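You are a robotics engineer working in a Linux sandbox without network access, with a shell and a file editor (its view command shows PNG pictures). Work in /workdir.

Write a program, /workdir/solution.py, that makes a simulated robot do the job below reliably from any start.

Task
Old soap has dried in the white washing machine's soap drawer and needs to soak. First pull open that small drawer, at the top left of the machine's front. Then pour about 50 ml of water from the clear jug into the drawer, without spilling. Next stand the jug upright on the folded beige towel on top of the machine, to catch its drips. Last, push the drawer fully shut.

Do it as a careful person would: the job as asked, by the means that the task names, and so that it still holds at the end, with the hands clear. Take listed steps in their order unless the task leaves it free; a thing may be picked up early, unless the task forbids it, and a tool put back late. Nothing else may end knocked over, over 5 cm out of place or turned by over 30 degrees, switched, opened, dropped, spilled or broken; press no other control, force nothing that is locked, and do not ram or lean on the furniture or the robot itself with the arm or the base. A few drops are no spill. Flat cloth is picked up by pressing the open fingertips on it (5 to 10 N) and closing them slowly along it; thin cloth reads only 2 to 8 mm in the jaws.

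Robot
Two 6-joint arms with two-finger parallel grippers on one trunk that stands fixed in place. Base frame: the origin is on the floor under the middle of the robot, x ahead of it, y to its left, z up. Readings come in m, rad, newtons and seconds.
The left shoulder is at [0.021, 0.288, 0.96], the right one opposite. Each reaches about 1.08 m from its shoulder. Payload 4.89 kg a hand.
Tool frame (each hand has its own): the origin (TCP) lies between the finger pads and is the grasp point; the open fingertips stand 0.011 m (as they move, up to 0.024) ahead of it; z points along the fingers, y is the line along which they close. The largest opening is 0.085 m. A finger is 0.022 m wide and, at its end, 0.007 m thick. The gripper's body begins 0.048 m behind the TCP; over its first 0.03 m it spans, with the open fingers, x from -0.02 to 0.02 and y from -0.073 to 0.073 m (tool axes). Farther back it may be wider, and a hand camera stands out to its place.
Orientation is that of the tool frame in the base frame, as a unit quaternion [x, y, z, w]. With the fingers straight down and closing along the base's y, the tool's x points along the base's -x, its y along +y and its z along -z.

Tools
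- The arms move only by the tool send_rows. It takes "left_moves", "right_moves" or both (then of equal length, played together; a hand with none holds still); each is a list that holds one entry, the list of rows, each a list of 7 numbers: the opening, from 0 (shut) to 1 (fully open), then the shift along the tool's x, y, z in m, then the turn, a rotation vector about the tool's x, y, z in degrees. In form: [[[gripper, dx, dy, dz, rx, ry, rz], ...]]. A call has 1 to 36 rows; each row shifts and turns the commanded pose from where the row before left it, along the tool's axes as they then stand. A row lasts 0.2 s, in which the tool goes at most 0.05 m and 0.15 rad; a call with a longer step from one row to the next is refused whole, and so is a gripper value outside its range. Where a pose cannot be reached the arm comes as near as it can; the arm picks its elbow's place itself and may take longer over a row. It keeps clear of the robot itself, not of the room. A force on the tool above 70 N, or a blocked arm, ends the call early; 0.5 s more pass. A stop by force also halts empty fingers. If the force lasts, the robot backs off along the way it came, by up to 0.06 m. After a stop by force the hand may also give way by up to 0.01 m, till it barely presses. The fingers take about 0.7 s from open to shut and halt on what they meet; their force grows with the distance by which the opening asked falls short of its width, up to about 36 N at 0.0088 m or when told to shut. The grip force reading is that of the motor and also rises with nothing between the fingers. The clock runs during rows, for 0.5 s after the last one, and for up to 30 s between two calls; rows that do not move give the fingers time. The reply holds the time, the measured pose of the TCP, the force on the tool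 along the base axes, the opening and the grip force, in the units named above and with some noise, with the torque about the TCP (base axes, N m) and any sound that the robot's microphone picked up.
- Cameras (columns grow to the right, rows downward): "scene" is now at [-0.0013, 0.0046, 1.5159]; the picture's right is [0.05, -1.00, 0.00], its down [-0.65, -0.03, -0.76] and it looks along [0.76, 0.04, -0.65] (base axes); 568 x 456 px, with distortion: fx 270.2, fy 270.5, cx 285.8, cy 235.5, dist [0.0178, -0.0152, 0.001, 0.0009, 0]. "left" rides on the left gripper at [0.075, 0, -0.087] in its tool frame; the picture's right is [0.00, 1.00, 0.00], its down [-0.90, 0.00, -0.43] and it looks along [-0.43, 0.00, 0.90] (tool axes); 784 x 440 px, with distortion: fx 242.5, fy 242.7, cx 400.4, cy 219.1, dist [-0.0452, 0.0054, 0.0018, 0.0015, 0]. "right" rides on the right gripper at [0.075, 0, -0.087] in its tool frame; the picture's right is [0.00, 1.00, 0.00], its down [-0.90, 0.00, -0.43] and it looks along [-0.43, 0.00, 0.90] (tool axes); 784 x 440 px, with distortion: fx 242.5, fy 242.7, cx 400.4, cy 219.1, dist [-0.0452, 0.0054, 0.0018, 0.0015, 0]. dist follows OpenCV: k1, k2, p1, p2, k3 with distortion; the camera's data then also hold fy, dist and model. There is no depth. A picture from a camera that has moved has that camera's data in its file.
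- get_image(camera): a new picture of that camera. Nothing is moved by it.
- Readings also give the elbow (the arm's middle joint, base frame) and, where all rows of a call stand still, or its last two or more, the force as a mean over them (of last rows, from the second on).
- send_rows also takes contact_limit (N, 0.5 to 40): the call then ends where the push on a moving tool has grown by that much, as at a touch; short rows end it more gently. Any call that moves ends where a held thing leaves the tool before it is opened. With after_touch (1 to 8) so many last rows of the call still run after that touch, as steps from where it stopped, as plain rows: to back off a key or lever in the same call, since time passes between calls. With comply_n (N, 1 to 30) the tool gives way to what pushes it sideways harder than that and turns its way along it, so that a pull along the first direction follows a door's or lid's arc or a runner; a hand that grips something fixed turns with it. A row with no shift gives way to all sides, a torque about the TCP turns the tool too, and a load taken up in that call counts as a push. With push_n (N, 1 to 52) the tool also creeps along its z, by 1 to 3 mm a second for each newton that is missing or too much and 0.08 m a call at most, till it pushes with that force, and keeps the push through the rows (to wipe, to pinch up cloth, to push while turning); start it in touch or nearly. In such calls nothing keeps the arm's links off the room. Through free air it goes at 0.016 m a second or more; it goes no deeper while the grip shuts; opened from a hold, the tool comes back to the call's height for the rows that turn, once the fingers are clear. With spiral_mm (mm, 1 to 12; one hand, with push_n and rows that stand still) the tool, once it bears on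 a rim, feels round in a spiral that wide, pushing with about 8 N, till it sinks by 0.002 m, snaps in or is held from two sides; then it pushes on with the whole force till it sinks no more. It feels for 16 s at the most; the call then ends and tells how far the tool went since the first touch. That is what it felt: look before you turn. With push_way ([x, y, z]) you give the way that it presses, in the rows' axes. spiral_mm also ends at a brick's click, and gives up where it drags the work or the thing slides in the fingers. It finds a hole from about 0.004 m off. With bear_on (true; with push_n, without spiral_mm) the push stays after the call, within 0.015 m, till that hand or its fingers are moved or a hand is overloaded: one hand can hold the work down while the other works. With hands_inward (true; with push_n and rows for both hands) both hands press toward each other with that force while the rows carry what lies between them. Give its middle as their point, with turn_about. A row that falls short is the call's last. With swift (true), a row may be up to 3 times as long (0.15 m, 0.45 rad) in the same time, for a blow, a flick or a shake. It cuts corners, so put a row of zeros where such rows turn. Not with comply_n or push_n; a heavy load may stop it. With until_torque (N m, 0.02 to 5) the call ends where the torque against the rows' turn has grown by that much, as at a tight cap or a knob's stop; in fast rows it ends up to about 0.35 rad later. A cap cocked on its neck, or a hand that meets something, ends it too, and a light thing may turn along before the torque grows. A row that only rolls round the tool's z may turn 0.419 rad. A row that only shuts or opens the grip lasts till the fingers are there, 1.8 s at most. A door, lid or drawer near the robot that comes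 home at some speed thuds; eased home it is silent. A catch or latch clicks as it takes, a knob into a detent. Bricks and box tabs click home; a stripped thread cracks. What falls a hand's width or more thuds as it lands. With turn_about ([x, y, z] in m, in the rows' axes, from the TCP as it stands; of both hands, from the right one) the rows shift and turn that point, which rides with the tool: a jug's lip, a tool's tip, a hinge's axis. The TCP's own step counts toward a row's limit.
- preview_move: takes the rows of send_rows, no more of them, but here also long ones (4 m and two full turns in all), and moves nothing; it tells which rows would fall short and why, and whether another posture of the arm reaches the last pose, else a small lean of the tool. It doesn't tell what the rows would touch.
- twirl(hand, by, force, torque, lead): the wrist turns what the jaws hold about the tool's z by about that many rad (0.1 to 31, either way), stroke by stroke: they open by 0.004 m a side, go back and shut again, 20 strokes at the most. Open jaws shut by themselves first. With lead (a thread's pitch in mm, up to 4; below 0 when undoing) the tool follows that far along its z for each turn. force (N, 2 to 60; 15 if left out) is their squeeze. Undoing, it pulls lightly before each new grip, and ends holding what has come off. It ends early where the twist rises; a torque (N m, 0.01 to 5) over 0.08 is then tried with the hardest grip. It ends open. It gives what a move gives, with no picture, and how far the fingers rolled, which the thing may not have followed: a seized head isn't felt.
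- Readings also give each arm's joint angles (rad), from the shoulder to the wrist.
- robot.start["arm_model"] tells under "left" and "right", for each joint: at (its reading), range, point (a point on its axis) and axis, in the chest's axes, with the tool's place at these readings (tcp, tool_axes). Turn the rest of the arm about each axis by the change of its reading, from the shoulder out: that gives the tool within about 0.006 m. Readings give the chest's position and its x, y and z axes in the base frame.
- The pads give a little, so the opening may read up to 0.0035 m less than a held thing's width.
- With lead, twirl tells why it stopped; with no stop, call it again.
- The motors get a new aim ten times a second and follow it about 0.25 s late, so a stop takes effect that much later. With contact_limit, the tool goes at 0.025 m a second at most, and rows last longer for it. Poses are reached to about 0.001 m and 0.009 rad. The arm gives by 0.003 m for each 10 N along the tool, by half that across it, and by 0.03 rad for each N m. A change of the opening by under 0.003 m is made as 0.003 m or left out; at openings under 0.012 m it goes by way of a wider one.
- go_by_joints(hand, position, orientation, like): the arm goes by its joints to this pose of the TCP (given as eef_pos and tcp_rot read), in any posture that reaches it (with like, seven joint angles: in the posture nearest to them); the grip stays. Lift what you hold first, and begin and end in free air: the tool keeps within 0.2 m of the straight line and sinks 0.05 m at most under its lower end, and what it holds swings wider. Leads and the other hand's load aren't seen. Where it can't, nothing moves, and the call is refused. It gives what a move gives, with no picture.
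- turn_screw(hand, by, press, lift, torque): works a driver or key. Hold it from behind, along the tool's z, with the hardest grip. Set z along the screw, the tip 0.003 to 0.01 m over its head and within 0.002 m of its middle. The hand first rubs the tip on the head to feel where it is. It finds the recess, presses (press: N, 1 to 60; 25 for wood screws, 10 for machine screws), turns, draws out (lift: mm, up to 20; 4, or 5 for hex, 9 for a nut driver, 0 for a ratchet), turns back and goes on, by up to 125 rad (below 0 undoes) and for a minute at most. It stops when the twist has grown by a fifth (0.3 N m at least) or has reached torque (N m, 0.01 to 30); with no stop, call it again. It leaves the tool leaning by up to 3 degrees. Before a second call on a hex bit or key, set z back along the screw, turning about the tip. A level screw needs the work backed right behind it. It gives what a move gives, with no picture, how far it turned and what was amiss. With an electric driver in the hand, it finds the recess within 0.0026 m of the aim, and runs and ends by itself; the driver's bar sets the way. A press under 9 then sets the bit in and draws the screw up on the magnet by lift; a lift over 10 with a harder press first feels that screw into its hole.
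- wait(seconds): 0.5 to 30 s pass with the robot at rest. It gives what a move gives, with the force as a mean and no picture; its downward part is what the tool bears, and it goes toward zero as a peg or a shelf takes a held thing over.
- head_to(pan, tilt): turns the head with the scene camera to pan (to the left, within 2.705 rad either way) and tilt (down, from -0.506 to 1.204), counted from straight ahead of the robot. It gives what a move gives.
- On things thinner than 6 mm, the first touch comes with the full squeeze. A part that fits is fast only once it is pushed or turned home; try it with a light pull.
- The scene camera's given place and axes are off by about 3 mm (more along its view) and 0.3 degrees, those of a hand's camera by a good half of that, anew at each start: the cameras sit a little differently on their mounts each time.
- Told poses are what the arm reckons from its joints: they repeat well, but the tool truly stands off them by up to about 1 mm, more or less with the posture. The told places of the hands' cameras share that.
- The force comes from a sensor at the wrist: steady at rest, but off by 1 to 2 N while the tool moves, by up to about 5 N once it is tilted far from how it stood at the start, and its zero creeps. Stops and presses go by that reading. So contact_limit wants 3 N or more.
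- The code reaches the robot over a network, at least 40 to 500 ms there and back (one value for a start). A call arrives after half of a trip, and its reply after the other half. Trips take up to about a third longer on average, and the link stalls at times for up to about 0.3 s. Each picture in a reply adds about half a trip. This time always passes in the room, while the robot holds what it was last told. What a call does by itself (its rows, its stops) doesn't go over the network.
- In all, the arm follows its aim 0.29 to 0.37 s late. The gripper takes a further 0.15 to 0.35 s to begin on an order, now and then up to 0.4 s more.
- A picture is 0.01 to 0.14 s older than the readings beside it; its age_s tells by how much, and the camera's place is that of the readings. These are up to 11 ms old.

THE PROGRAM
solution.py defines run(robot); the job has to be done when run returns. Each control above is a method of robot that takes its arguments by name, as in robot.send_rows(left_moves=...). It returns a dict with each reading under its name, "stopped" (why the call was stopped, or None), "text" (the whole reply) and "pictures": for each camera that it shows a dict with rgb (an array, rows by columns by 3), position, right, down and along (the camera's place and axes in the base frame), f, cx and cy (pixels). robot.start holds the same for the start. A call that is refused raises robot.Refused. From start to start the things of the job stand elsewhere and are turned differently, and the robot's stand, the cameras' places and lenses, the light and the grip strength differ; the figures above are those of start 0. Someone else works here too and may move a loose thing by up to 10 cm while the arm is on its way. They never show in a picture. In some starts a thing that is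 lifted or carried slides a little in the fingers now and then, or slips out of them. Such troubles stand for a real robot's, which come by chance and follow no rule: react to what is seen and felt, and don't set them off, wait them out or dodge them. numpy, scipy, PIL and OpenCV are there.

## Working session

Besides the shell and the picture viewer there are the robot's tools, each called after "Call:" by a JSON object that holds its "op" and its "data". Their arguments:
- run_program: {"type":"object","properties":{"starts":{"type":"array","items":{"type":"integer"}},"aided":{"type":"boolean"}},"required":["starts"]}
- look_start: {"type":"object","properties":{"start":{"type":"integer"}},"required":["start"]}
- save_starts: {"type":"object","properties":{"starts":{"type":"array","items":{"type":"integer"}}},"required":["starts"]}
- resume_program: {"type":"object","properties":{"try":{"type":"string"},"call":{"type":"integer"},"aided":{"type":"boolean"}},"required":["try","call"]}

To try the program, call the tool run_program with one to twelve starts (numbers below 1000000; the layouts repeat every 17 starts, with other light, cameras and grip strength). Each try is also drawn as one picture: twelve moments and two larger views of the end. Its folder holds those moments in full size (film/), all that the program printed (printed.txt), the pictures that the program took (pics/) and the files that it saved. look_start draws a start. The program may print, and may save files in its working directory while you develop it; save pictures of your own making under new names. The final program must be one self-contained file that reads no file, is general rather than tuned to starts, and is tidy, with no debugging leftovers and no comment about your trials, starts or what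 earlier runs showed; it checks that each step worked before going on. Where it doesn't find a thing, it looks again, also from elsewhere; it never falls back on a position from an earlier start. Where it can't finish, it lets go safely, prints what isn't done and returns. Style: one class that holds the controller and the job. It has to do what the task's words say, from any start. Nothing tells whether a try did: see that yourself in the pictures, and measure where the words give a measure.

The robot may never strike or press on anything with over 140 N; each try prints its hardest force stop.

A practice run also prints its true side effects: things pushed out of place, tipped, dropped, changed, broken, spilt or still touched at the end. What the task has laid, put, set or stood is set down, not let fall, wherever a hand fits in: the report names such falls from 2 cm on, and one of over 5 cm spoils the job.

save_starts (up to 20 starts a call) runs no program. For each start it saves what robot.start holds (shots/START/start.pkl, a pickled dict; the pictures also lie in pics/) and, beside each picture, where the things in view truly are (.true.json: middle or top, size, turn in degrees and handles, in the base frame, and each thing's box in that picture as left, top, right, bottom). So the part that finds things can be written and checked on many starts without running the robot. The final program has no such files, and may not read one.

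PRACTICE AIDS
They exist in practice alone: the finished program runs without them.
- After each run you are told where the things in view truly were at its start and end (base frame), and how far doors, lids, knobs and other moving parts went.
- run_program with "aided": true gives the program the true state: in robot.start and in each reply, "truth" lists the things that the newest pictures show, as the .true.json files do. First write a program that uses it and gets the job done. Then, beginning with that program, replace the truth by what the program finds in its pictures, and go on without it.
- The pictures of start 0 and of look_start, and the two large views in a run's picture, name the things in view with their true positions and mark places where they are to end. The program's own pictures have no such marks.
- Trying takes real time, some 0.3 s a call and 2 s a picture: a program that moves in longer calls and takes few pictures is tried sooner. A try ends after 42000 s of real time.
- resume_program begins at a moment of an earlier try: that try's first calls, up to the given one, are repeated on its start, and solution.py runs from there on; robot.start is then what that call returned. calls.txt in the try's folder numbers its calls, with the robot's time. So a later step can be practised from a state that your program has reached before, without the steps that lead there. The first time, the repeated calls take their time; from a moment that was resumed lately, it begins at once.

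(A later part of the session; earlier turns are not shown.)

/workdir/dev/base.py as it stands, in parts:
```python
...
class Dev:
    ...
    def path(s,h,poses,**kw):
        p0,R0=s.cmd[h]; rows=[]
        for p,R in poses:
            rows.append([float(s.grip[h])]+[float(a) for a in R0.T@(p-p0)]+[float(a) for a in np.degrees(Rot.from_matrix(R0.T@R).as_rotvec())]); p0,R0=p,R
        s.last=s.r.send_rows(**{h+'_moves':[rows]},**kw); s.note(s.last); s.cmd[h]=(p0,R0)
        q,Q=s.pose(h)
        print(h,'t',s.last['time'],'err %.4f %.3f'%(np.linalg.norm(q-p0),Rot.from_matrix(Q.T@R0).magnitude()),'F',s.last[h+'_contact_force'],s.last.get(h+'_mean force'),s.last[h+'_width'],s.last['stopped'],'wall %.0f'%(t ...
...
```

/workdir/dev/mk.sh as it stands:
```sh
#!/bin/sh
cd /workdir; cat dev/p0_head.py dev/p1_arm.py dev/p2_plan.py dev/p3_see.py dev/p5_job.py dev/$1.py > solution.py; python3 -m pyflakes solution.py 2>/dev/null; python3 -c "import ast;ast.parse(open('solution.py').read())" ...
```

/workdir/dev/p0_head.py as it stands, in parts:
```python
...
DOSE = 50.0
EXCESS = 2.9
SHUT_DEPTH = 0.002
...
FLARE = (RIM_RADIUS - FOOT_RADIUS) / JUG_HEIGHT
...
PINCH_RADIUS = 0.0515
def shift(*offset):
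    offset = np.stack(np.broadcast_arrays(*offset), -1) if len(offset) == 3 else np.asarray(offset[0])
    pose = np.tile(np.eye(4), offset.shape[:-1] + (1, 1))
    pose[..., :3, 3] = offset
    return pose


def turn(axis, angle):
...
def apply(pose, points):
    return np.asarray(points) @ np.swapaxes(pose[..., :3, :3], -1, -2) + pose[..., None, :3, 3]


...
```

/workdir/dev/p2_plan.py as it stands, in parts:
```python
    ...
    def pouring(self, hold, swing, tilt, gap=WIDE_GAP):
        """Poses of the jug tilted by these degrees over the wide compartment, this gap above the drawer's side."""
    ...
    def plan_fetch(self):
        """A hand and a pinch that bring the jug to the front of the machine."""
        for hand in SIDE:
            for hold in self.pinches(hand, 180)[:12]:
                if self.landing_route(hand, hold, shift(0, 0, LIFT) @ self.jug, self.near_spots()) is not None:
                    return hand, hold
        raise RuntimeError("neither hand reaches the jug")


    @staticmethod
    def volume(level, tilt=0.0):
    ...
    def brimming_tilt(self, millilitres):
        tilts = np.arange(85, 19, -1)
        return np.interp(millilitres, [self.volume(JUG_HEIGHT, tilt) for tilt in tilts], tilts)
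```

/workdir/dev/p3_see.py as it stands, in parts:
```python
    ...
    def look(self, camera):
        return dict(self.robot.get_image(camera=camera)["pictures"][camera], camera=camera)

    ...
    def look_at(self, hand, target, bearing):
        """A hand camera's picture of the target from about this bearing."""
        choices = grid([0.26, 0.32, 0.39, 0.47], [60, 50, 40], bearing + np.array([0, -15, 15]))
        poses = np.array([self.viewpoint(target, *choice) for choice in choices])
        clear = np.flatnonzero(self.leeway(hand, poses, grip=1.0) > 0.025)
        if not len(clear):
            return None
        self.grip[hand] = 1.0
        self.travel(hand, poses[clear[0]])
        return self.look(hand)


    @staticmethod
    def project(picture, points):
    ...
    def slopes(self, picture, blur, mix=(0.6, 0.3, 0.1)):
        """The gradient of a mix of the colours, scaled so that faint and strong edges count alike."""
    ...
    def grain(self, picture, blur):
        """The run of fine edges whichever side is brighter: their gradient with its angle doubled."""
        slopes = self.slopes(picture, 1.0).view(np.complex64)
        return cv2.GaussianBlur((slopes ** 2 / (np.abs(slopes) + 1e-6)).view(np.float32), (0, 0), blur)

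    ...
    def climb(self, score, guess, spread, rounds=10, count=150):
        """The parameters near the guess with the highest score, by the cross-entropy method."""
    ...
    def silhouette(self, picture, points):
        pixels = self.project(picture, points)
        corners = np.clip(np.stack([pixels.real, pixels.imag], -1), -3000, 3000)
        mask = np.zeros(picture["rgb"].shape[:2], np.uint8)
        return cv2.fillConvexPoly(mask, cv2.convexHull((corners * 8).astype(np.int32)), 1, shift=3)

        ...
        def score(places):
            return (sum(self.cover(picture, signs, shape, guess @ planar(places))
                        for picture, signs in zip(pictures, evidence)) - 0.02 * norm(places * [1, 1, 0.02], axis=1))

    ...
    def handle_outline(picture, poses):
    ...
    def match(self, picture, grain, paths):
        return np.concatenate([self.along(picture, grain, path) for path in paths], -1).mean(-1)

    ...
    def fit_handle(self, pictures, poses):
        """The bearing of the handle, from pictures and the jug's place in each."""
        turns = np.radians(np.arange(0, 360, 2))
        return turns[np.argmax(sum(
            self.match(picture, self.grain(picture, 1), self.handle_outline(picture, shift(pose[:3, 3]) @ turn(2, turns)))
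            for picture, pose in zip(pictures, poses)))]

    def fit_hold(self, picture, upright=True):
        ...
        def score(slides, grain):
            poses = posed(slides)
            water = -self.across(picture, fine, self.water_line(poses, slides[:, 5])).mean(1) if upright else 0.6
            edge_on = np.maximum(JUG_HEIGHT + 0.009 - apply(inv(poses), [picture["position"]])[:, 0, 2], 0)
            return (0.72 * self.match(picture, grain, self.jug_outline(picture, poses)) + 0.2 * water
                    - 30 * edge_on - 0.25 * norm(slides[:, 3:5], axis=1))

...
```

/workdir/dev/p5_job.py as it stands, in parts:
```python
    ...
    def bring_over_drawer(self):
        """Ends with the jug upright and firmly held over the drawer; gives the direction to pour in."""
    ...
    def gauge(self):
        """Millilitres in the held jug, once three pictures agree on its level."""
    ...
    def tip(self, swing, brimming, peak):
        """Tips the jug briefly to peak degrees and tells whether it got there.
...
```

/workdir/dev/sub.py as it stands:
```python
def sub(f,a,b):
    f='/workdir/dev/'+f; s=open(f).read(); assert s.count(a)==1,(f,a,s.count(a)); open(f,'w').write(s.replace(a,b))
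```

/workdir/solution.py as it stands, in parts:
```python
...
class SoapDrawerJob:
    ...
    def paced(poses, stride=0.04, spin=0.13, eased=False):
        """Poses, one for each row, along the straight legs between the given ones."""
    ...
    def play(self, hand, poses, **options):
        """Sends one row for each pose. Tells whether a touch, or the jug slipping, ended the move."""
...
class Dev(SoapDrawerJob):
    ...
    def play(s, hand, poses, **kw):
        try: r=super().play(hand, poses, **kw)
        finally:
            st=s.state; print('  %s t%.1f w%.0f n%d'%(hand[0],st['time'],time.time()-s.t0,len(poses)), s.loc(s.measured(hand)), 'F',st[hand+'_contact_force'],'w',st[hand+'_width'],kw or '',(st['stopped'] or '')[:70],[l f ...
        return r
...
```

```bash
cd /workdir/dev; cat p5_job.py; cat w_log.py; cat tail.py
```

```text
    # ---- Looking around ----

    def rest(self):
        for hand in SIDE:
            self.travel(hand, self.rest_pose(hand))

    def get_ready(self):
        for hand in SIDE:
            rest = self.rest_pose(hand)
            self.slide(hand, shift(0, 0, rest[2, 3] - self.aim[hand][2, 3]) @ self.aim[hand], rest)
        self.find_machine()
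        self.survey()

    def views_of_top(self):
        yield self.look("scene")
        for across in (-0.05, -0.25):
            self.grip["right"] = 1.0
            self.travel("right", self.machine @ self.viewpoint([0.22, across, TOP], 0.48, 60, 0))
            yield self.look("right")

    def survey(self):
        for picture in self.views_of_top():
            self.jug = self.towel = self.bottle = None
            self.jug = self.glimpse_jug(picture)
            self.see_bottle([picture])
            if self.see_towel([picture]) and self.jug is not None:
                return
        raise RuntimeError("the jug or the towel is not to be seen on the machine")

    def find_jug(self):
        for attempt in range(4):
            pictures, poses = [], []
            for bearing in ((50, -5), (35, 10))[attempt % 2]:
                picture = self.look_at("right", self.jug[:3, 3] + 0.08 * Z, bearing)
                pose, score = (None, 0) if picture is None else self.fit_jug(picture, self.jug, 0.12)
                if score > 0.5:
                    pictures.append(picture)
                    poses.append(pose)
                    self.jug = self.standing(pose)
            if len(poses) >= (2 if attempt < 2 else 1) and norm((poses[0] - poses[-1])[:3, 3]) < 0.015:
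                self.jug = shift(self.jug[:3, 3]) @ turn(2, self.fit_handle(pictures, poses))
                self.see_bottle(pictures)
                return
            if not poses:
                self.rest()
                self.survey()
        raise RuntimeError("the jug is not to be seen standing on the machine")

    def jug_still_there(self, hand):
        pose, score = self.fit_jug(self.look(hand), self.jug, 0.016)
        moved = norm((pose - self.jug)[:2, 3])
        if score > 0.45:
            self.jug = self.standing(pose)
        return score > 0.45 and moved < 0.011

    # ---- The drawer ----

    def depth(self):
        """How far the right hand's TCP has come along the drawer's way, from the grip of the shut drawer."""
        return (inv(self.machine) @ self.measured("right"))[0, 3]

    def view_drawer(self):
        self.grip["right"] = 1.0
        self.travel("right", self.machine @ self.viewpoint([-0.06, -0.03, 0.82], 0.3, 58, 0))
        return self.look("right")

    def inspect_drawer(self):
        seen = self.seen_opening(self.view_drawer())
        if abs(seen - self.opening) > 0.012:
            self.opening = seen

    def pull_by_grip(self):
        """Pinches the drawer's grip and draws it out as far as the trunk leaves room for the wrist."""
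        level = pointing(2, 15) @ turn(2, -np.pi / 2)
        before = self.machine @ shift(-self.opening - 0.04, 0, 0.7545) @ level
        inward = self.machine[:3, 0]
        self.grip["right"] = 0.55
        self.travel("right", shift(0.15 * Z) @ before @ turn(0, -0.3))
        self.slide("right", shift(0.1 * Z) @ before, before)
        if not self.slide("right", shift(0.06 * inward) @ before, contact_limit=4):
            self.slide("right", before)
            return
        if not self.felt and abs(self.depth()) < 0.012:
            self.machine, self.felt = self.machine @ shift(self.depth(), 0, 0), True
        self.opening = max(0.0, -self.depth())
        self.slide("right", shift(-0.004 * inward) @ self.aim["right"])
        self.set_grip("right", 0)
        if 0.015 < self.state["right_width"] < 0.035:
            wrist = (self.aim["right"] @ shift(0, 0, -0.242))[0, 3]
            pull = np.clip(wrist - 0.252, 0.02, 0.085)
            self.slide("right", shift(-pull * inward) @ self.aim["right"], stride=0.01)
            self.opening += pull
        self.set_grip("right", 0.55)
        clear = shift(-0.028 * inward) @ self.aim["right"]
        self.slide("right", clear, shift(0.1 * Z) @ clear, shift(0.15 * Z) @ clear @ turn(0, -0.3))

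    def pull_by_wall(self):
        """Hooks the shut fingers behind the drawer's front and draws it the rest of the way."""
        def at(opening, height):
            return self.machine @ shift(0.057 - opening, 0.039, height) @ pointing(85)

        self.grip["right"] = 0
        self.travel("right", at(self.opening - 0.01, 0.92))
        self.slide("right", at(self.opening - 0.01, 0.87))
        if not self.slide("right", at(self.opening - 0.01, 0.818), contact_limit=5):
            self.slide("right", at(DRAWER_OUT, 0.818), stride=0.01)
            self.slide("right", at(DRAWER_OUT - 0.012, 0.818))
            self.opening = DRAWER_OUT
        self.slide("right", shift(0.1 * Z) @ self.aim["right"])

    def open_drawer(self):
        self.refine_machine(self.view_drawer())
        for _ in range(6):
            if self.opening < 0.06:
                self.pull_by_grip()
            else:
                self.pull_by_wall()
            self.inspect_drawer()
            if self.opening > DRAWER_OUT - 0.015:
                return
        raise RuntimeError("the drawer does not come out")

    def shut_drawer(self):
        """Eases the drawer in, so that its water stays inside, and presses it past its catch."""
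        def at(depth):
            return self.machine @ shift(depth, 0, 0.806) @ pointing(60)

        for _ in range(3):
            self.grip["right"] = 0
            self.travel("right", shift(0.06 * Z) @ at(-self.opening - 0.03))
            self.slide("right", at(-self.opening - 0.03), at(-self.opening - 0.004), stride=0.02)
            self.slide("right", at(-0.01), stride=0.008, eased=True)
            for force in (15, 25, 35, 40):
                self.slide("right", at(0.025), stride=0.0015, contact_limit=force)
                home = self.depth() > SHUT_DEPTH
                self.slide("right", at(-0.005), stride=0.005)
                if home:
                    break
            self.opening = 0.0
            self.slide("right", at(-0.05), shift(0.06 * Z) @ at(-0.06))
            self.inspect_drawer()
            if home and self.opening == 0:
                return
        raise RuntimeError("the drawer does not go home")

    # ---- Holding the jug ----

    def held_jug(self):
        return self.aim[self.holder] @ inv(self.hold)

    def weight(self, hand):
        self.state = self.robot.wait(seconds=0.5)
        return -self.state[hand + "_mean force"][2]

    def hangs(self):
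        return self.weight(self.holder) - self.empty_weight > 2.5 and self.state[self.holder + "_width"] > 0.0015

    def check_hold(self):
        """Corrects the hold for what the jug has slid in the fingers. Gives the picture that shows it."""
        picture = self.look(self.holder)
        pose, score, _ = self.fit_hold(picture)
        if score > 0.38:
            self.hold = inv(pose) @ self.aim[self.holder]
        return picture

    def firmly_held(self):
        return self.hold[2, 3] < JUG_HEIGHT - 0.012 and abs(self.hold[2, 1]) < 0.2

    def take(self, hand, hold):
        """Pinches the jug and lifts it a little. Tells whether it hangs in the hand."""
        self.grip[hand] = 0.45
        self.travel(hand, self.jug @ hold @ shift(0, 0, -0.075))
        if not self.jug_still_there(hand):
            return False
        self.slide(hand, self.jug @ hold @ shift(0, 0, -0.06))
        if self.slide(hand, self.jug @ hold, contact_limit=3.5) or not self.jug_still_there(hand):
            self.withdraw(hand)
            return False
        self.slide(hand, self.jug @ hold)
        self.empty_weight = self.weight(hand)
        self.set_grip(hand, 0)
        self.holder, self.hold = hand, hold
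        self.slide(hand, shift(LIFT * Z) @ self.aim[hand], stride=0.006)
        if not self.hangs():
            self.set_down()
            return False
        self.check_hold()
        return True

    def withdraw(self, hand):
        self.slide(hand, self.aim[hand] @ shift(0, 0, -0.075), stride=0.02)

    def release(self):
        hand, self.jug = self.holder, self.standing(self.held_jug())
        self.holder = self.hold = None
        self.set_grip(hand, 0.45)
        self.withdraw(hand)

    def set_down(self):
        """Lowers the jug till what is under it bears its weight, and lets go."""
        hand = self.holder
        drop = (self.held_jug() - self.standing(self.held_jug()))[2, 3]
        load = self.weight(hand) - self.empty_weight
        if load > 2:
            self.slide(hand, shift(-(drop + 0.02) * Z) @ self.aim[hand], stride=0.0025, contact_limit=3)
            for _ in range(25):
                if self.weight(hand) - self.empty_weight < max(1.5, 0.3 * load):
                    break
                self.slide(hand, shift(-0.002 * Z) @ self.aim[hand])
        self.release()

    def could_stand(self):
        """Whether the whole foot of the held jug is over the bare top or over the towel."""
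        foot = apply(self.standing(self.held_jug()), ring(0.04, 0, 8))
        on_top = np.all(np.abs(apply(inv(self.machine), foot)[:, :2] - [0.3, -0.19]) < [0.275, 0.3])
        on_towel = np.all(np.abs(apply(inv(self.towel), foot)[:, :2]) < [0.12, 0.09], 1)
        return on_towel.all() or on_top and not on_towel.any()

    def after_slip(self):
        """The jug's weight has left the hand: lets go of it, unless it can be lifted off an unsafe place."""
        hand = self.holder
        if not self.could_stand():
            for _ in range(3):
                self.set_grip(hand, 0)
                if self.state[hand + "_grasp_force"] > 12:
                    break
            if self.state[hand + "_width"] > 0.0015:
                self.hold = shift(0, 0, LIFT) @ self.hold
                self.slide(hand, shift(LIFT * Z) @ self.aim[hand], stride=0.006)
                if self.hangs():
                    return
        self.release()

    def carry(self, plan):
        """Carries the jug along the route that plan gives. Returns a picture on arrival, None if the jug got away."""
        for _ in range(5):
            poses = plan()
            if poses is None:
                return None
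            stopped = self.slide(self.holder, *poses, stride=0.015, spin=0.09, contact_limit=3.5)
            if not self.hangs():
                self.after_slip()
                stopped = True
            if not self.holder:
                return None
            picture = self.check_hold()
            if not stopped:
                return picture
            self.see_towel([picture, self.look("scene")])
        raise RuntimeError("something is in the jug's way")

    def carry_to(self, spots):
        return self.carry(lambda: self.landing_route(self.holder, self.hold, self.held_jug(), spots()))

    def put_aside(self):
        """Stands a held jug at the front of the top. With no clear way it stays where it can stand, or feels its way."""
        if self.holder:
            self.carry_to(self.near_spots)
        if self.holder and not self.could_stand():
            jug = self.held_jug()
            places = np.array([[*jug[:2, 3], max(jug[2, 3], TOP + LIFT)], self.near_spots()[0] + LIFT * Z])
            self.carry(lambda: shift(places) @ turn(2, heading(jug)) @ self.hold)
        if self.holder:
            self.set_down()

    def fetch(self):
        """Brings a jug that stands too far off for the right hand to the front of the machine."""
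        self.rest()
        hand, hold = self.plan_fetch()
        self.take(hand, hold)
        self.put_aside()
        self.travel(hand, self.rest_pose(hand))

    def pick_up(self, to_pour):
        for _ in range(6):
            self.find_jug()
            hold = self.plan_pinch(to_pour)
            if hold is None:
                self.fetch()
            elif self.take("right", hold):
                return
        raise RuntimeError("the jug could not be picked up")

    # ---- Pouring ----

    def bring_over_drawer(self):
        """Ends with the jug upright and firmly held over the drawer; gives the direction to pour in."""
        def plan():
            swing, room = self.best_swing(self.hold)
            if room < 0.004 or not self.firmly_held():
                return None
            return self.carry_route("right", self.hold, self.held_jug(), self.pouring(self.hold, swing, 0))

        for _ in range(8):
            if not self.holder:
                self.pick_up(True)
            swing, room = self.best_swing(self.hold)
            miss = inv(self.held_jug()) @ self.pouring(self.hold, swing, 0) - np.eye(4)
            if room >= 0.004 and self.firmly_held() and norm(miss[:3, 3]) < 0.008 and norm(miss[:3, :3]) < 0.1:
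                return swing
            if self.carry(plan) is None:
                self.put_aside()
        raise RuntimeError("the jug could not be brought over the drawer")

    def gauge(self):
        """Millilitres in the held jug, once three pictures agree on its level."""
        levels = []
        for _ in range(8):
            self.state = self.robot.wait(seconds=0.5)
            pose, score, level = self.fit_hold(self.look("right"))
            if score > 0.38:
                self.hold = inv(pose) @ self.aim["right"]
                levels.append(level)
            if len(levels) >= 3 and np.ptp(levels[-3:]) < 0.0007:
                return self.volume(np.mean(levels[-3:]))
        if len(levels) < 3:
            raise RuntimeError("the water's level cannot be read")
        return self.volume(np.median(levels))

    def tip(self, swing, brimming, peak):
        """Tips the jug briefly to peak degrees and tells whether it got there.

        Just short of brimming it looks how the jug sags in the fingers, then lowers the lip so that nothing splashes.
        """
        def eased(start, end, count):
            return start + (end - start) * (1 - np.cos(np.linspace(0, np.pi, count + 1)[1:])) / 2

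        def tilt(hold, angles, gaps=WIDE_GAP, **options):
            return self.play("right", self.pouring(hold, swing, np.array(angles), np.array(gaps)) @ hold, **options)

        pause = brimming - 8
        stopped = tilt(self.hold, eased(0, pause, 22), contact_limit=10)
        if not stopped:
            pose, score, _ = self.fit_hold(self.look("right"), upright=False)
            hold = inv(pose) @ self.aim["right"] if score > 0.38 else self.hold
            stopped = self.slide("right", self.pouring(hold, swing, pause, NARROW_GAP) @ hold,
                                 stride=0.008, spin=0.03, eased=True, contact_limit=6)
        if not stopped:
            stopped = tilt(hold, [*eased(pause, peak, 7), *[peak] * 5, *eased(2 * peak, 0, 46)[23:]],
                           np.interp(range(35), [12, 16], [NARROW_GAP, WIDE_GAP]))
        if stopped:
            lean = np.degrees(np.arccos(self.held_jug()[2, 2]))
            self.slide("right", *self.pouring(self.hold, swing, np.linspace(lean, 0, 12)) @ self.hold,
                       stride=0.015, spin=0.07, eased=True)
        if not self.hangs():
            self.release()
            raise RuntimeError("the jug slipped out of the fingers while it was tipped")
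        return not stopped

    def pour(self):
        swing = self.bring_over_drawer()
        full = left = self.gauge()
        excess = EXCESS
        for _ in range(5):
            peak = self.brimming_tilt(full - DOSE) + excess
            tipped = self.tip(swing, self.brimming_tilt(left), peak)
            left = self.gauge()
            if full - left > DOSE - 10:
                print(f"Poured about {full - left:.0f} ml.")
                return
            if tipped:
                excess = (excess + peak - self.brimming_tilt(left)) / 2
            swing = self.bring_over_drawer()
        raise RuntimeError(f"only about {full - left:.0f} ml came out")

    # ---- The towel ----

    def hover_over_towel(self):
        """Carries the jug over the middle of the towel, following it if it was moved. Tells whether it got there."""
        for _ in range(4):
            picture = self.carry_to(self.towel_spots)
            if picture is None:
                return False
            aimed = self.towel
            if not self.see_towel([picture, self.look("scene")]):
                return False
            if norm((self.towel - aimed)[:2, 3]) < 0.012:
                return True
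        return False

    def stands_on_towel(self):
        self.find_jug()
        self.rest()
        seen = self.see_towel([self.look("scene")])
        return seen and np.all(np.abs((inv(self.towel) @ self.jug)[:2, 3]) < [0.05, 0.038])

    def stand_on_towel(self):
        for _ in range(4):
            if not self.holder:
                self.pick_up(False)
            if self.hover_over_towel():
                self.set_down()
            else:
                self.put_aside()
            if self.stands_on_towel():
                return
        raise RuntimeError("the jug does not come to stand on the towel")

    # ---- The job ----

    def let_go(self):
        try:
            self.put_aside()
            if self.machine is not None:
                self.rest()
        except (RuntimeError, self.robot.Refused) as trouble:
            print(f"The hands could not be brought clear: {trouble}.")

    def run(self):
        steps = [("finding the things", self.get_ready), ("opening the drawer", self.open_drawer),
                 ("pouring the water", self.pour), ("standing the jug on the towel", self.stand_on_towel),
                 ("shutting the drawer", self.shut_drawer)]
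        for index, (_, step) in enumerate(steps):
            try:
                step()
            except (RuntimeError, self.robot.Refused) as trouble:
                print(f"Not done: {', '.join(name for name, _ in steps[index:])}; {trouble}.")
                break
        self.let_go()

import pickle, time, sys
np.set_printoptions(precision=4, suppress=True, linewidth=200)
class Dev(SoapDrawerJob):
    def __init__(s, robot):
        super().__init__(robot); s.T={}; s.n=0; s.t0=time.time(); s.note(robot.start)
    def note(s, rep):
        for t in rep.get('truth') or []: s.T[t['name']]=t
    def loc(s,P): return (P if s.machine is None else inv(s.machine)@P)[:3,3]
    def play(s, hand, poses, **kw):
        try: r=super().play(hand, poses, **kw)
        finally:
            st=s.state; print('  %s t%.1f w%.0f n%d'%(hand[0],st['time'],time.time()-s.t0,len(poses)), s.loc(s.measured(hand)), 'F',st[hand+'_contact_force'],'w',st[hand+'_width'],kw or '',(st['stopped'] or '')[:70],[l for l in st['text'].split('\n') if 'ound' in l] or '')
        return r
    def look(s, camera):
        rep=s.robot.get_image(camera=camera); s.note(rep); s.n+=1; p=dict(rep['pictures'][camera],camera=camera); tag=sys._getframe(1).f_code.co_name.replace('_','')
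        pickle.dump(dict(pic=p,truth=dict(s.T),state={k:v for k,v in s.state.items() if k!='pictures'},aim=dict(s.aim),grip=dict(s.grip),hold=s.hold,holder=s.holder,machine=s.machine,opening=s.opening,jug=s.jug,towel=s.towel,bottle=s.bottle,empty_weight=s.empty_weight),open('shot_%02d_%s_%s.pkl'%(s.n,tag,camera),'wb'))
        print(' shot',s.n,tag,camera)
        return p
    def weight(s,hand):
        w=super().weight(hand); print('  weight %.2f (%.2f)'%(w,w-s.empty_weight),'grip',s.state[hand+'_grasp_force']); return w
    def fit_hold(s,p,upright=True):
        pose,score,level=super().fit_hold(p,upright); h=inv(pose)@s.aim[s.holder]
        print(' HOLD score %.2f level %.4f (%.0f ml) z %.4f tilt %.1f'%(score,level,s.volume(level),h[2,3],np.degrees(np.arccos(pose[2,2]))),'change',np.round(Rotation.from_matrix((inv(s.held_jug())@pose)[:3,:3]).as_rotvec(degrees=True),1),'foot',s.loc(pose),'true tilt',s.T.get('water jug',{}).get('tilt'))
        return pose,score,level
    def fit_jug(s,p,g,r):
        pose,score=super().fit_jug(p,g,r); j=s.T.get('water jug'); e=''
        if j: e=(pose-shift(*j['centre'][:2],j['foot_top_z'][0])@turn(2,np.radians(j['yaw']))@shift(0.024,0,0))[:3,3]
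        print(' JUG %.2f'%score,s.loc(pose),'err',e); return pose,score
    def seen_opening(s,p):
        o=super().seen_opening(p); print(' OPENING %.3f'%o,s.T.get('washing machine soap drawer',{}).get('now')); return o
    def see_towel(s,ps):
        r=super().see_towel(ps); t=s.T.get('folded hand towel')
        print(' TOWEL',r,s.towel is not None and (s.loc(s.towel),t and s.towel[:2,3]-t['centre'][:2])); return r
def wrap(name):
    def f(s,*a):
        print('>',name,*[np.round(x,1) for x in a if np.isscalar(x) and not isinstance(x,str)]); r=getattr(SoapDrawerJob,name)(s,*a)
        if np.isscalar(r): print('<',name,r)
        return r
    setattr(Dev,name,f)
for n in 'survey find_jug open_drawer pull_by_grip pull_by_wall shut_drawer take set_down after_slip put_aside fetch bring_over_drawer gauge tip hover_over_towel stands_on_towel let_go'.split(): wrap(n)
def run(robot):
    d=Dev(robot); d.run(); d.look('scene'); print('.'*1500)


def run(robot):
    SoapDrawerJob(robot).run()
```

```bash
cd /workdir/dev; cat > /tmp/e.py <<'EOF'
import sys; sys.path.insert(0,'/workdir/dev')
from sub import sub
sub('p0_head.py','EXCESS = 2.9','EXCESS = 3.15')
sub('p5_job.py','''            return self.play("right", self.pouring(hold, swing, np.array(angles), np.array(gaps)) @ hold, **options)
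''','''            first, *poses = self.pouring(hold, swing, np.array(angles), np.array(gaps)) @ hold
            return self.play("right", [*self.paced([self.aim["right"], first], 0.01, 0.05), *poses], **options)
''')
sub('p5_job.py','''        swing = self.bring_over_drawer()
        full = left = self.gauge()''','''        self.bring_over_drawer()
        full = left = self.gauge()''')
sub('p5_job.py','''self.tip(swing, self.brimming_tilt(left), peak)''','''self.tip(self.bring_over_drawer(), self.brimming_tilt(left), peak)''')
sub('p5_job.py','''            swing = self.bring_over_drawer()
        raise RuntimeError(f"only''','''        raise RuntimeError(f"only''')
sub('p2_plan.py','''reaches the jug")


''','''reaches the jug")

''')
sub('p3_see.py','''        return self.look(hand)


''','''        return self.look(hand)

''')
EOF
python3 /tmp/e.py; cat sub.py; ./mk.sh w_log; cat fake.py | head -80; awk 'length>120' ../solution.py | head -30 | cut -c1-150
```

```text
def sub(f,a,b):
    f='/workdir/dev/'+f; s=open(f).read(); assert s.count(a)==1,(f,a,s.count(a)); open(f,'w').write(s.replace(a,b))
 1174  6693 60472 solution.py
import sys,pickle,os,time; sys.path.insert(0,'/workdir/dev')
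import lay
os.chdir('/tmp'); os.makedirs('fk',exist_ok=True); os.chdir('fk')
exec(open('/workdir/solution.py').read())
class Fake:
    Refused=ValueError
    def __init__(s,n):
        s.start=pickle.load(open('/workdir/shots/%d/start.pkl'%n,'rb')); s.T=lay.layout(n); s.start['truth']=list(s.T.values()); s.st=dict(s.start); s.st['stopped']=None; s.st['text']=''; s.t=0
    def send_rows(s,left_moves=None,right_moves=None,contact_limit=None):
        h='left' if left_moves else 'right'; P=shift(s.st[h+'_eef_pos']); P[:3,:3]=Rotation.from_quat(s.st[h+'_tcp_rot']).as_matrix(); s.st=dict(s.st,stopped=None)
        D=s.D; 
        for r in (left_moves or right_moves)[0]:
            assert norm(r[1:4])<=0.05 and norm(np.radians(r[4:]))<=0.15
            S=shift(r[1:4]); S[:3,:3]=Rotation.from_rotvec(r[4:],degrees=True).as_matrix(); P=P@S; s.st['time']+=0.2
            q=D.joints(h,P); assert (q>JOINT_LOW-0.15).all() and (q<JOINT_HIGH).all(),q
            if D.machine is not None and contact_limit:
                L=(inv(D.machine)@P)[:3,3]
                if (L[2]<0.81 and L[0]>-0.001) or (D.holder and (P@inv(D.hold))[2,3]<(0.9 if D.distance(P@inv(D.hold)[:,3:].T[:,:].T if 0 else (P@inv(D.hold))[None,:3,3],('jug','machine'))[0]<0.01 else 0.85)): s.st['stopped']='as asked'; break
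        s.st[h+'_eef_pos']=P[:3,3]; s.st[h+'_tcp_rot']=Rotation.from_matrix(P[:3,:3]).as_quat(); s.st[h+'_width']=0.024; s.st['time']+=0.5
        return s.st
    def wait(s,seconds):
        w=[0,0,-6 if s.D.holder and not s.st['stopped'] else 0]; return dict(s.st,**{'left_mean force':w,'right_mean force':w})
    def get_image(s,camera):
        D=s.D; s.T['washing machine soap drawer']['now']=D.opening
        if D.jug is not None: s.T['water jug'].update(centre=apply(D.jug,[[0.024,0,0.08]])[0],yaw=np.degrees(heading(D.jug))+180)
        return dict(pictures=s.start['pictures'],truth=list(s.T.values()))
import io,contextlib,traceback
for n in map(int,sys.argv[1:]):
    f=Fake(n); f.D=Dev(f); o=io.StringIO(); t0=time.time()
    try:
        with contextlib.redirect_stdout(o): f.D.run()
        print(n,'ok t%.0f cpu %.1f'%(f.st['time'],time.time()-t0))
    except Exception: print(n,o.getvalue()[-700:],traceback.format_exc()[-900:])
        return (turn(2, np.radians(angle)) @ shift(PINCH_RADIUS, 0, np.interp(lean, [24, 34], [0.137, 0.144])) @ turn(1, FLARE)
        stages = np.array([self.jug @ holds, self.jug @ holds @ shift(0, 0, -0.07), shift(0, 0, 0.03) @ self.jug @ holds])
        local = (points - np.asarray(picture["position"])) @ np.transpose([picture[k] for k in ("right", "down", "along")])
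        return pixel ** 2 * np.array([np.vdot(signs, self.silhouette(picture, points)) for points in apply(poses, shape)])
            self.match(picture, self.grain(picture, 1), self.handle_outline(picture, shift(pose[:3, 3]) @ turn(2, turns)))
        fine, broad = self.slopes(picture, 1.5), self.slopes(picture, 2.5) + self.slopes(picture, 2.5, (1.3, -0.8, -0.5))
        slide, fit = self.climb(lambda slides: score(slides, grains[-1]), max(fits, key=lambda fit: fit[1])[0], 0.2 * spread, 15)
        """Stands a held jug at the front of the top. With no clear way it stays where it can stand, or feels its way."""
            st=s.state; print('  %s t%.1f w%.0f n%d'%(hand[0],st['time'],time.time()-s.t0,len(poses)), s.loc(s.measured(hand)), 'F',st[hand+'_contact_
        rep=s.robot.get_image(camera=camera); s.note(rep); s.n+=1; p=dict(rep['pictures'][camera],camera=camera); tag=sys._getframe(1).f_code.co_name.
        pickle.dump(dict(pic=p,truth=dict(s.T),state={k:v for k,v in s.state.items() if k!='pictures'},aim=dict(s.aim),grip=dict(s.grip),hold=s.hold,h
        w=super().weight(hand); print('  weight %.2f (%.2f)'%(w,w-s.empty_weight),'grip',s.state[hand+'_grasp_force']); return w
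        print(' HOLD score %.2f level %.4f (%.0f ml) z %.4f tilt %.1f'%(score,level,s.volume(level),h[2,3],np.degrees(np.arccos(pose[2,2]))),'change',
        o=super().seen_opening(p); print(' OPENING %.3f'%o,s.T.get('washing machine soap drawer',{}).get('now')); return o
        print('>',name,*[np.round(x,1) for x in a if np.isscalar(x) and not isinstance(x,str)]); r=getattr(SoapDrawerJob,name)(s,*a)
for n in 'survey find_jug open_drawer pull_by_grip pull_by_wall shut_drawer take set_down after_slip put_aside fetch bring_over_drawer gauge tip hover
```

```bash
cd /workdir/dev; cat > /tmp/e.py <<'EOF'
import sys; sys.path.insert(0,'/workdir/dev')
from sub import sub
sub('p2_plan.py','''        return (turn(2, np.radians(angle)) @ shift(PINCH_RADIUS, 0, np.interp(lean, [24, 34], [0.137, 0.144])) @ turn(1, FLARE)
''','''        height = np.interp(lean, [24, 34], [0.137, 0.144])
        return (turn(2, np.radians(angle)) @ shift(PINCH_RADIUS, 0, height) @ turn(1, FLARE)
''')
sub('p2_plan.py','''        stages = np.array([self.jug @ holds, self.jug @ holds @ shift(0, 0, -0.07), shift(0, 0, 0.03) @ self.jug @ holds])
''','''        tools = self.jug @ holds
        stages = np.array([tools @ shift(0, 0, -0.07), tools, shift(0, 0, 0.03) @ tools])
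''')
sub('p3_see.py','''        local = (points - np.asarray(picture["position"])) @ np.transpose([picture[k] for k in ("right", "down", "along")])
''','''        axes = np.transpose([picture["right"], picture["down"], picture["along"]])
        local = (points - np.asarray(picture["position"])) @ axes
''')
sub('p3_see.py','''        return pixel ** 2 * np.array([np.vdot(signs, self.silhouette(picture, points)) for points in apply(poses, shape)])
''','''        counts = [np.vdot(signs, self.silhouette(picture, points)) for points in apply(poses, shape)]
        return pixel ** 2 * np.array(counts)
''')
sub('p3_see.py','''        turns = np.radians(np.arange(0, 360, 2))
        return turns[np.argmax(sum(
            self.match(picture, self.grain(picture, 1), self.handle_outline(picture, shift(pose[:3, 3]) @ turn(2, turns)))
            for picture, pose in zip(pictures, poses)))]
''','''        turns, scores = np.radians(np.arange(0, 360, 2)), 0
        for picture, pose in zip(pictures, poses):
            paths = self.handle_outline(picture, shift(pose[:3, 3]) @ turn(2, turns))
            scores += self.match(picture, self.grain(picture, 1), paths)
        return turns[np.argmax(scores)]
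''')
sub('p3_see.py','''        fine, broad = self.slopes(picture, 1.5), self.slopes(picture, 2.5) + self.slopes(picture, 2.5, (1.3, -0.8, -0.5))
''','''        fine = self.slopes(picture, 1.5)
        broad = self.slopes(picture, 2.5) + self.slopes(picture, 2.5, (1.3, -0.8, -0.5))
''')
sub('p3_see.py','''        slide, fit = self.climb(lambda slides: score(slides, grains[-1]), max(fits, key=lambda fit: fit[1])[0], 0.2 * spread, 15)
''','''        best, _ = max(fits, key=lambda fit: fit[1])
        slide, fit = self.climb(lambda slides: score(slides, grains[-1]), best, 0.2 * spread, 15)
''')
sub('p5_job.py','''"""Stands a held jug at the front of the top. With no clear way it stays where it can stand, or feels its way."""''',
'''"""Stands a held jug at the front of the top; with no clear way there, wherever it can stand."""''')
EOF
python3 /tmp/e.py; ./mk.sh w_log
```

```text
 1181  6704 60601 solution.py
```

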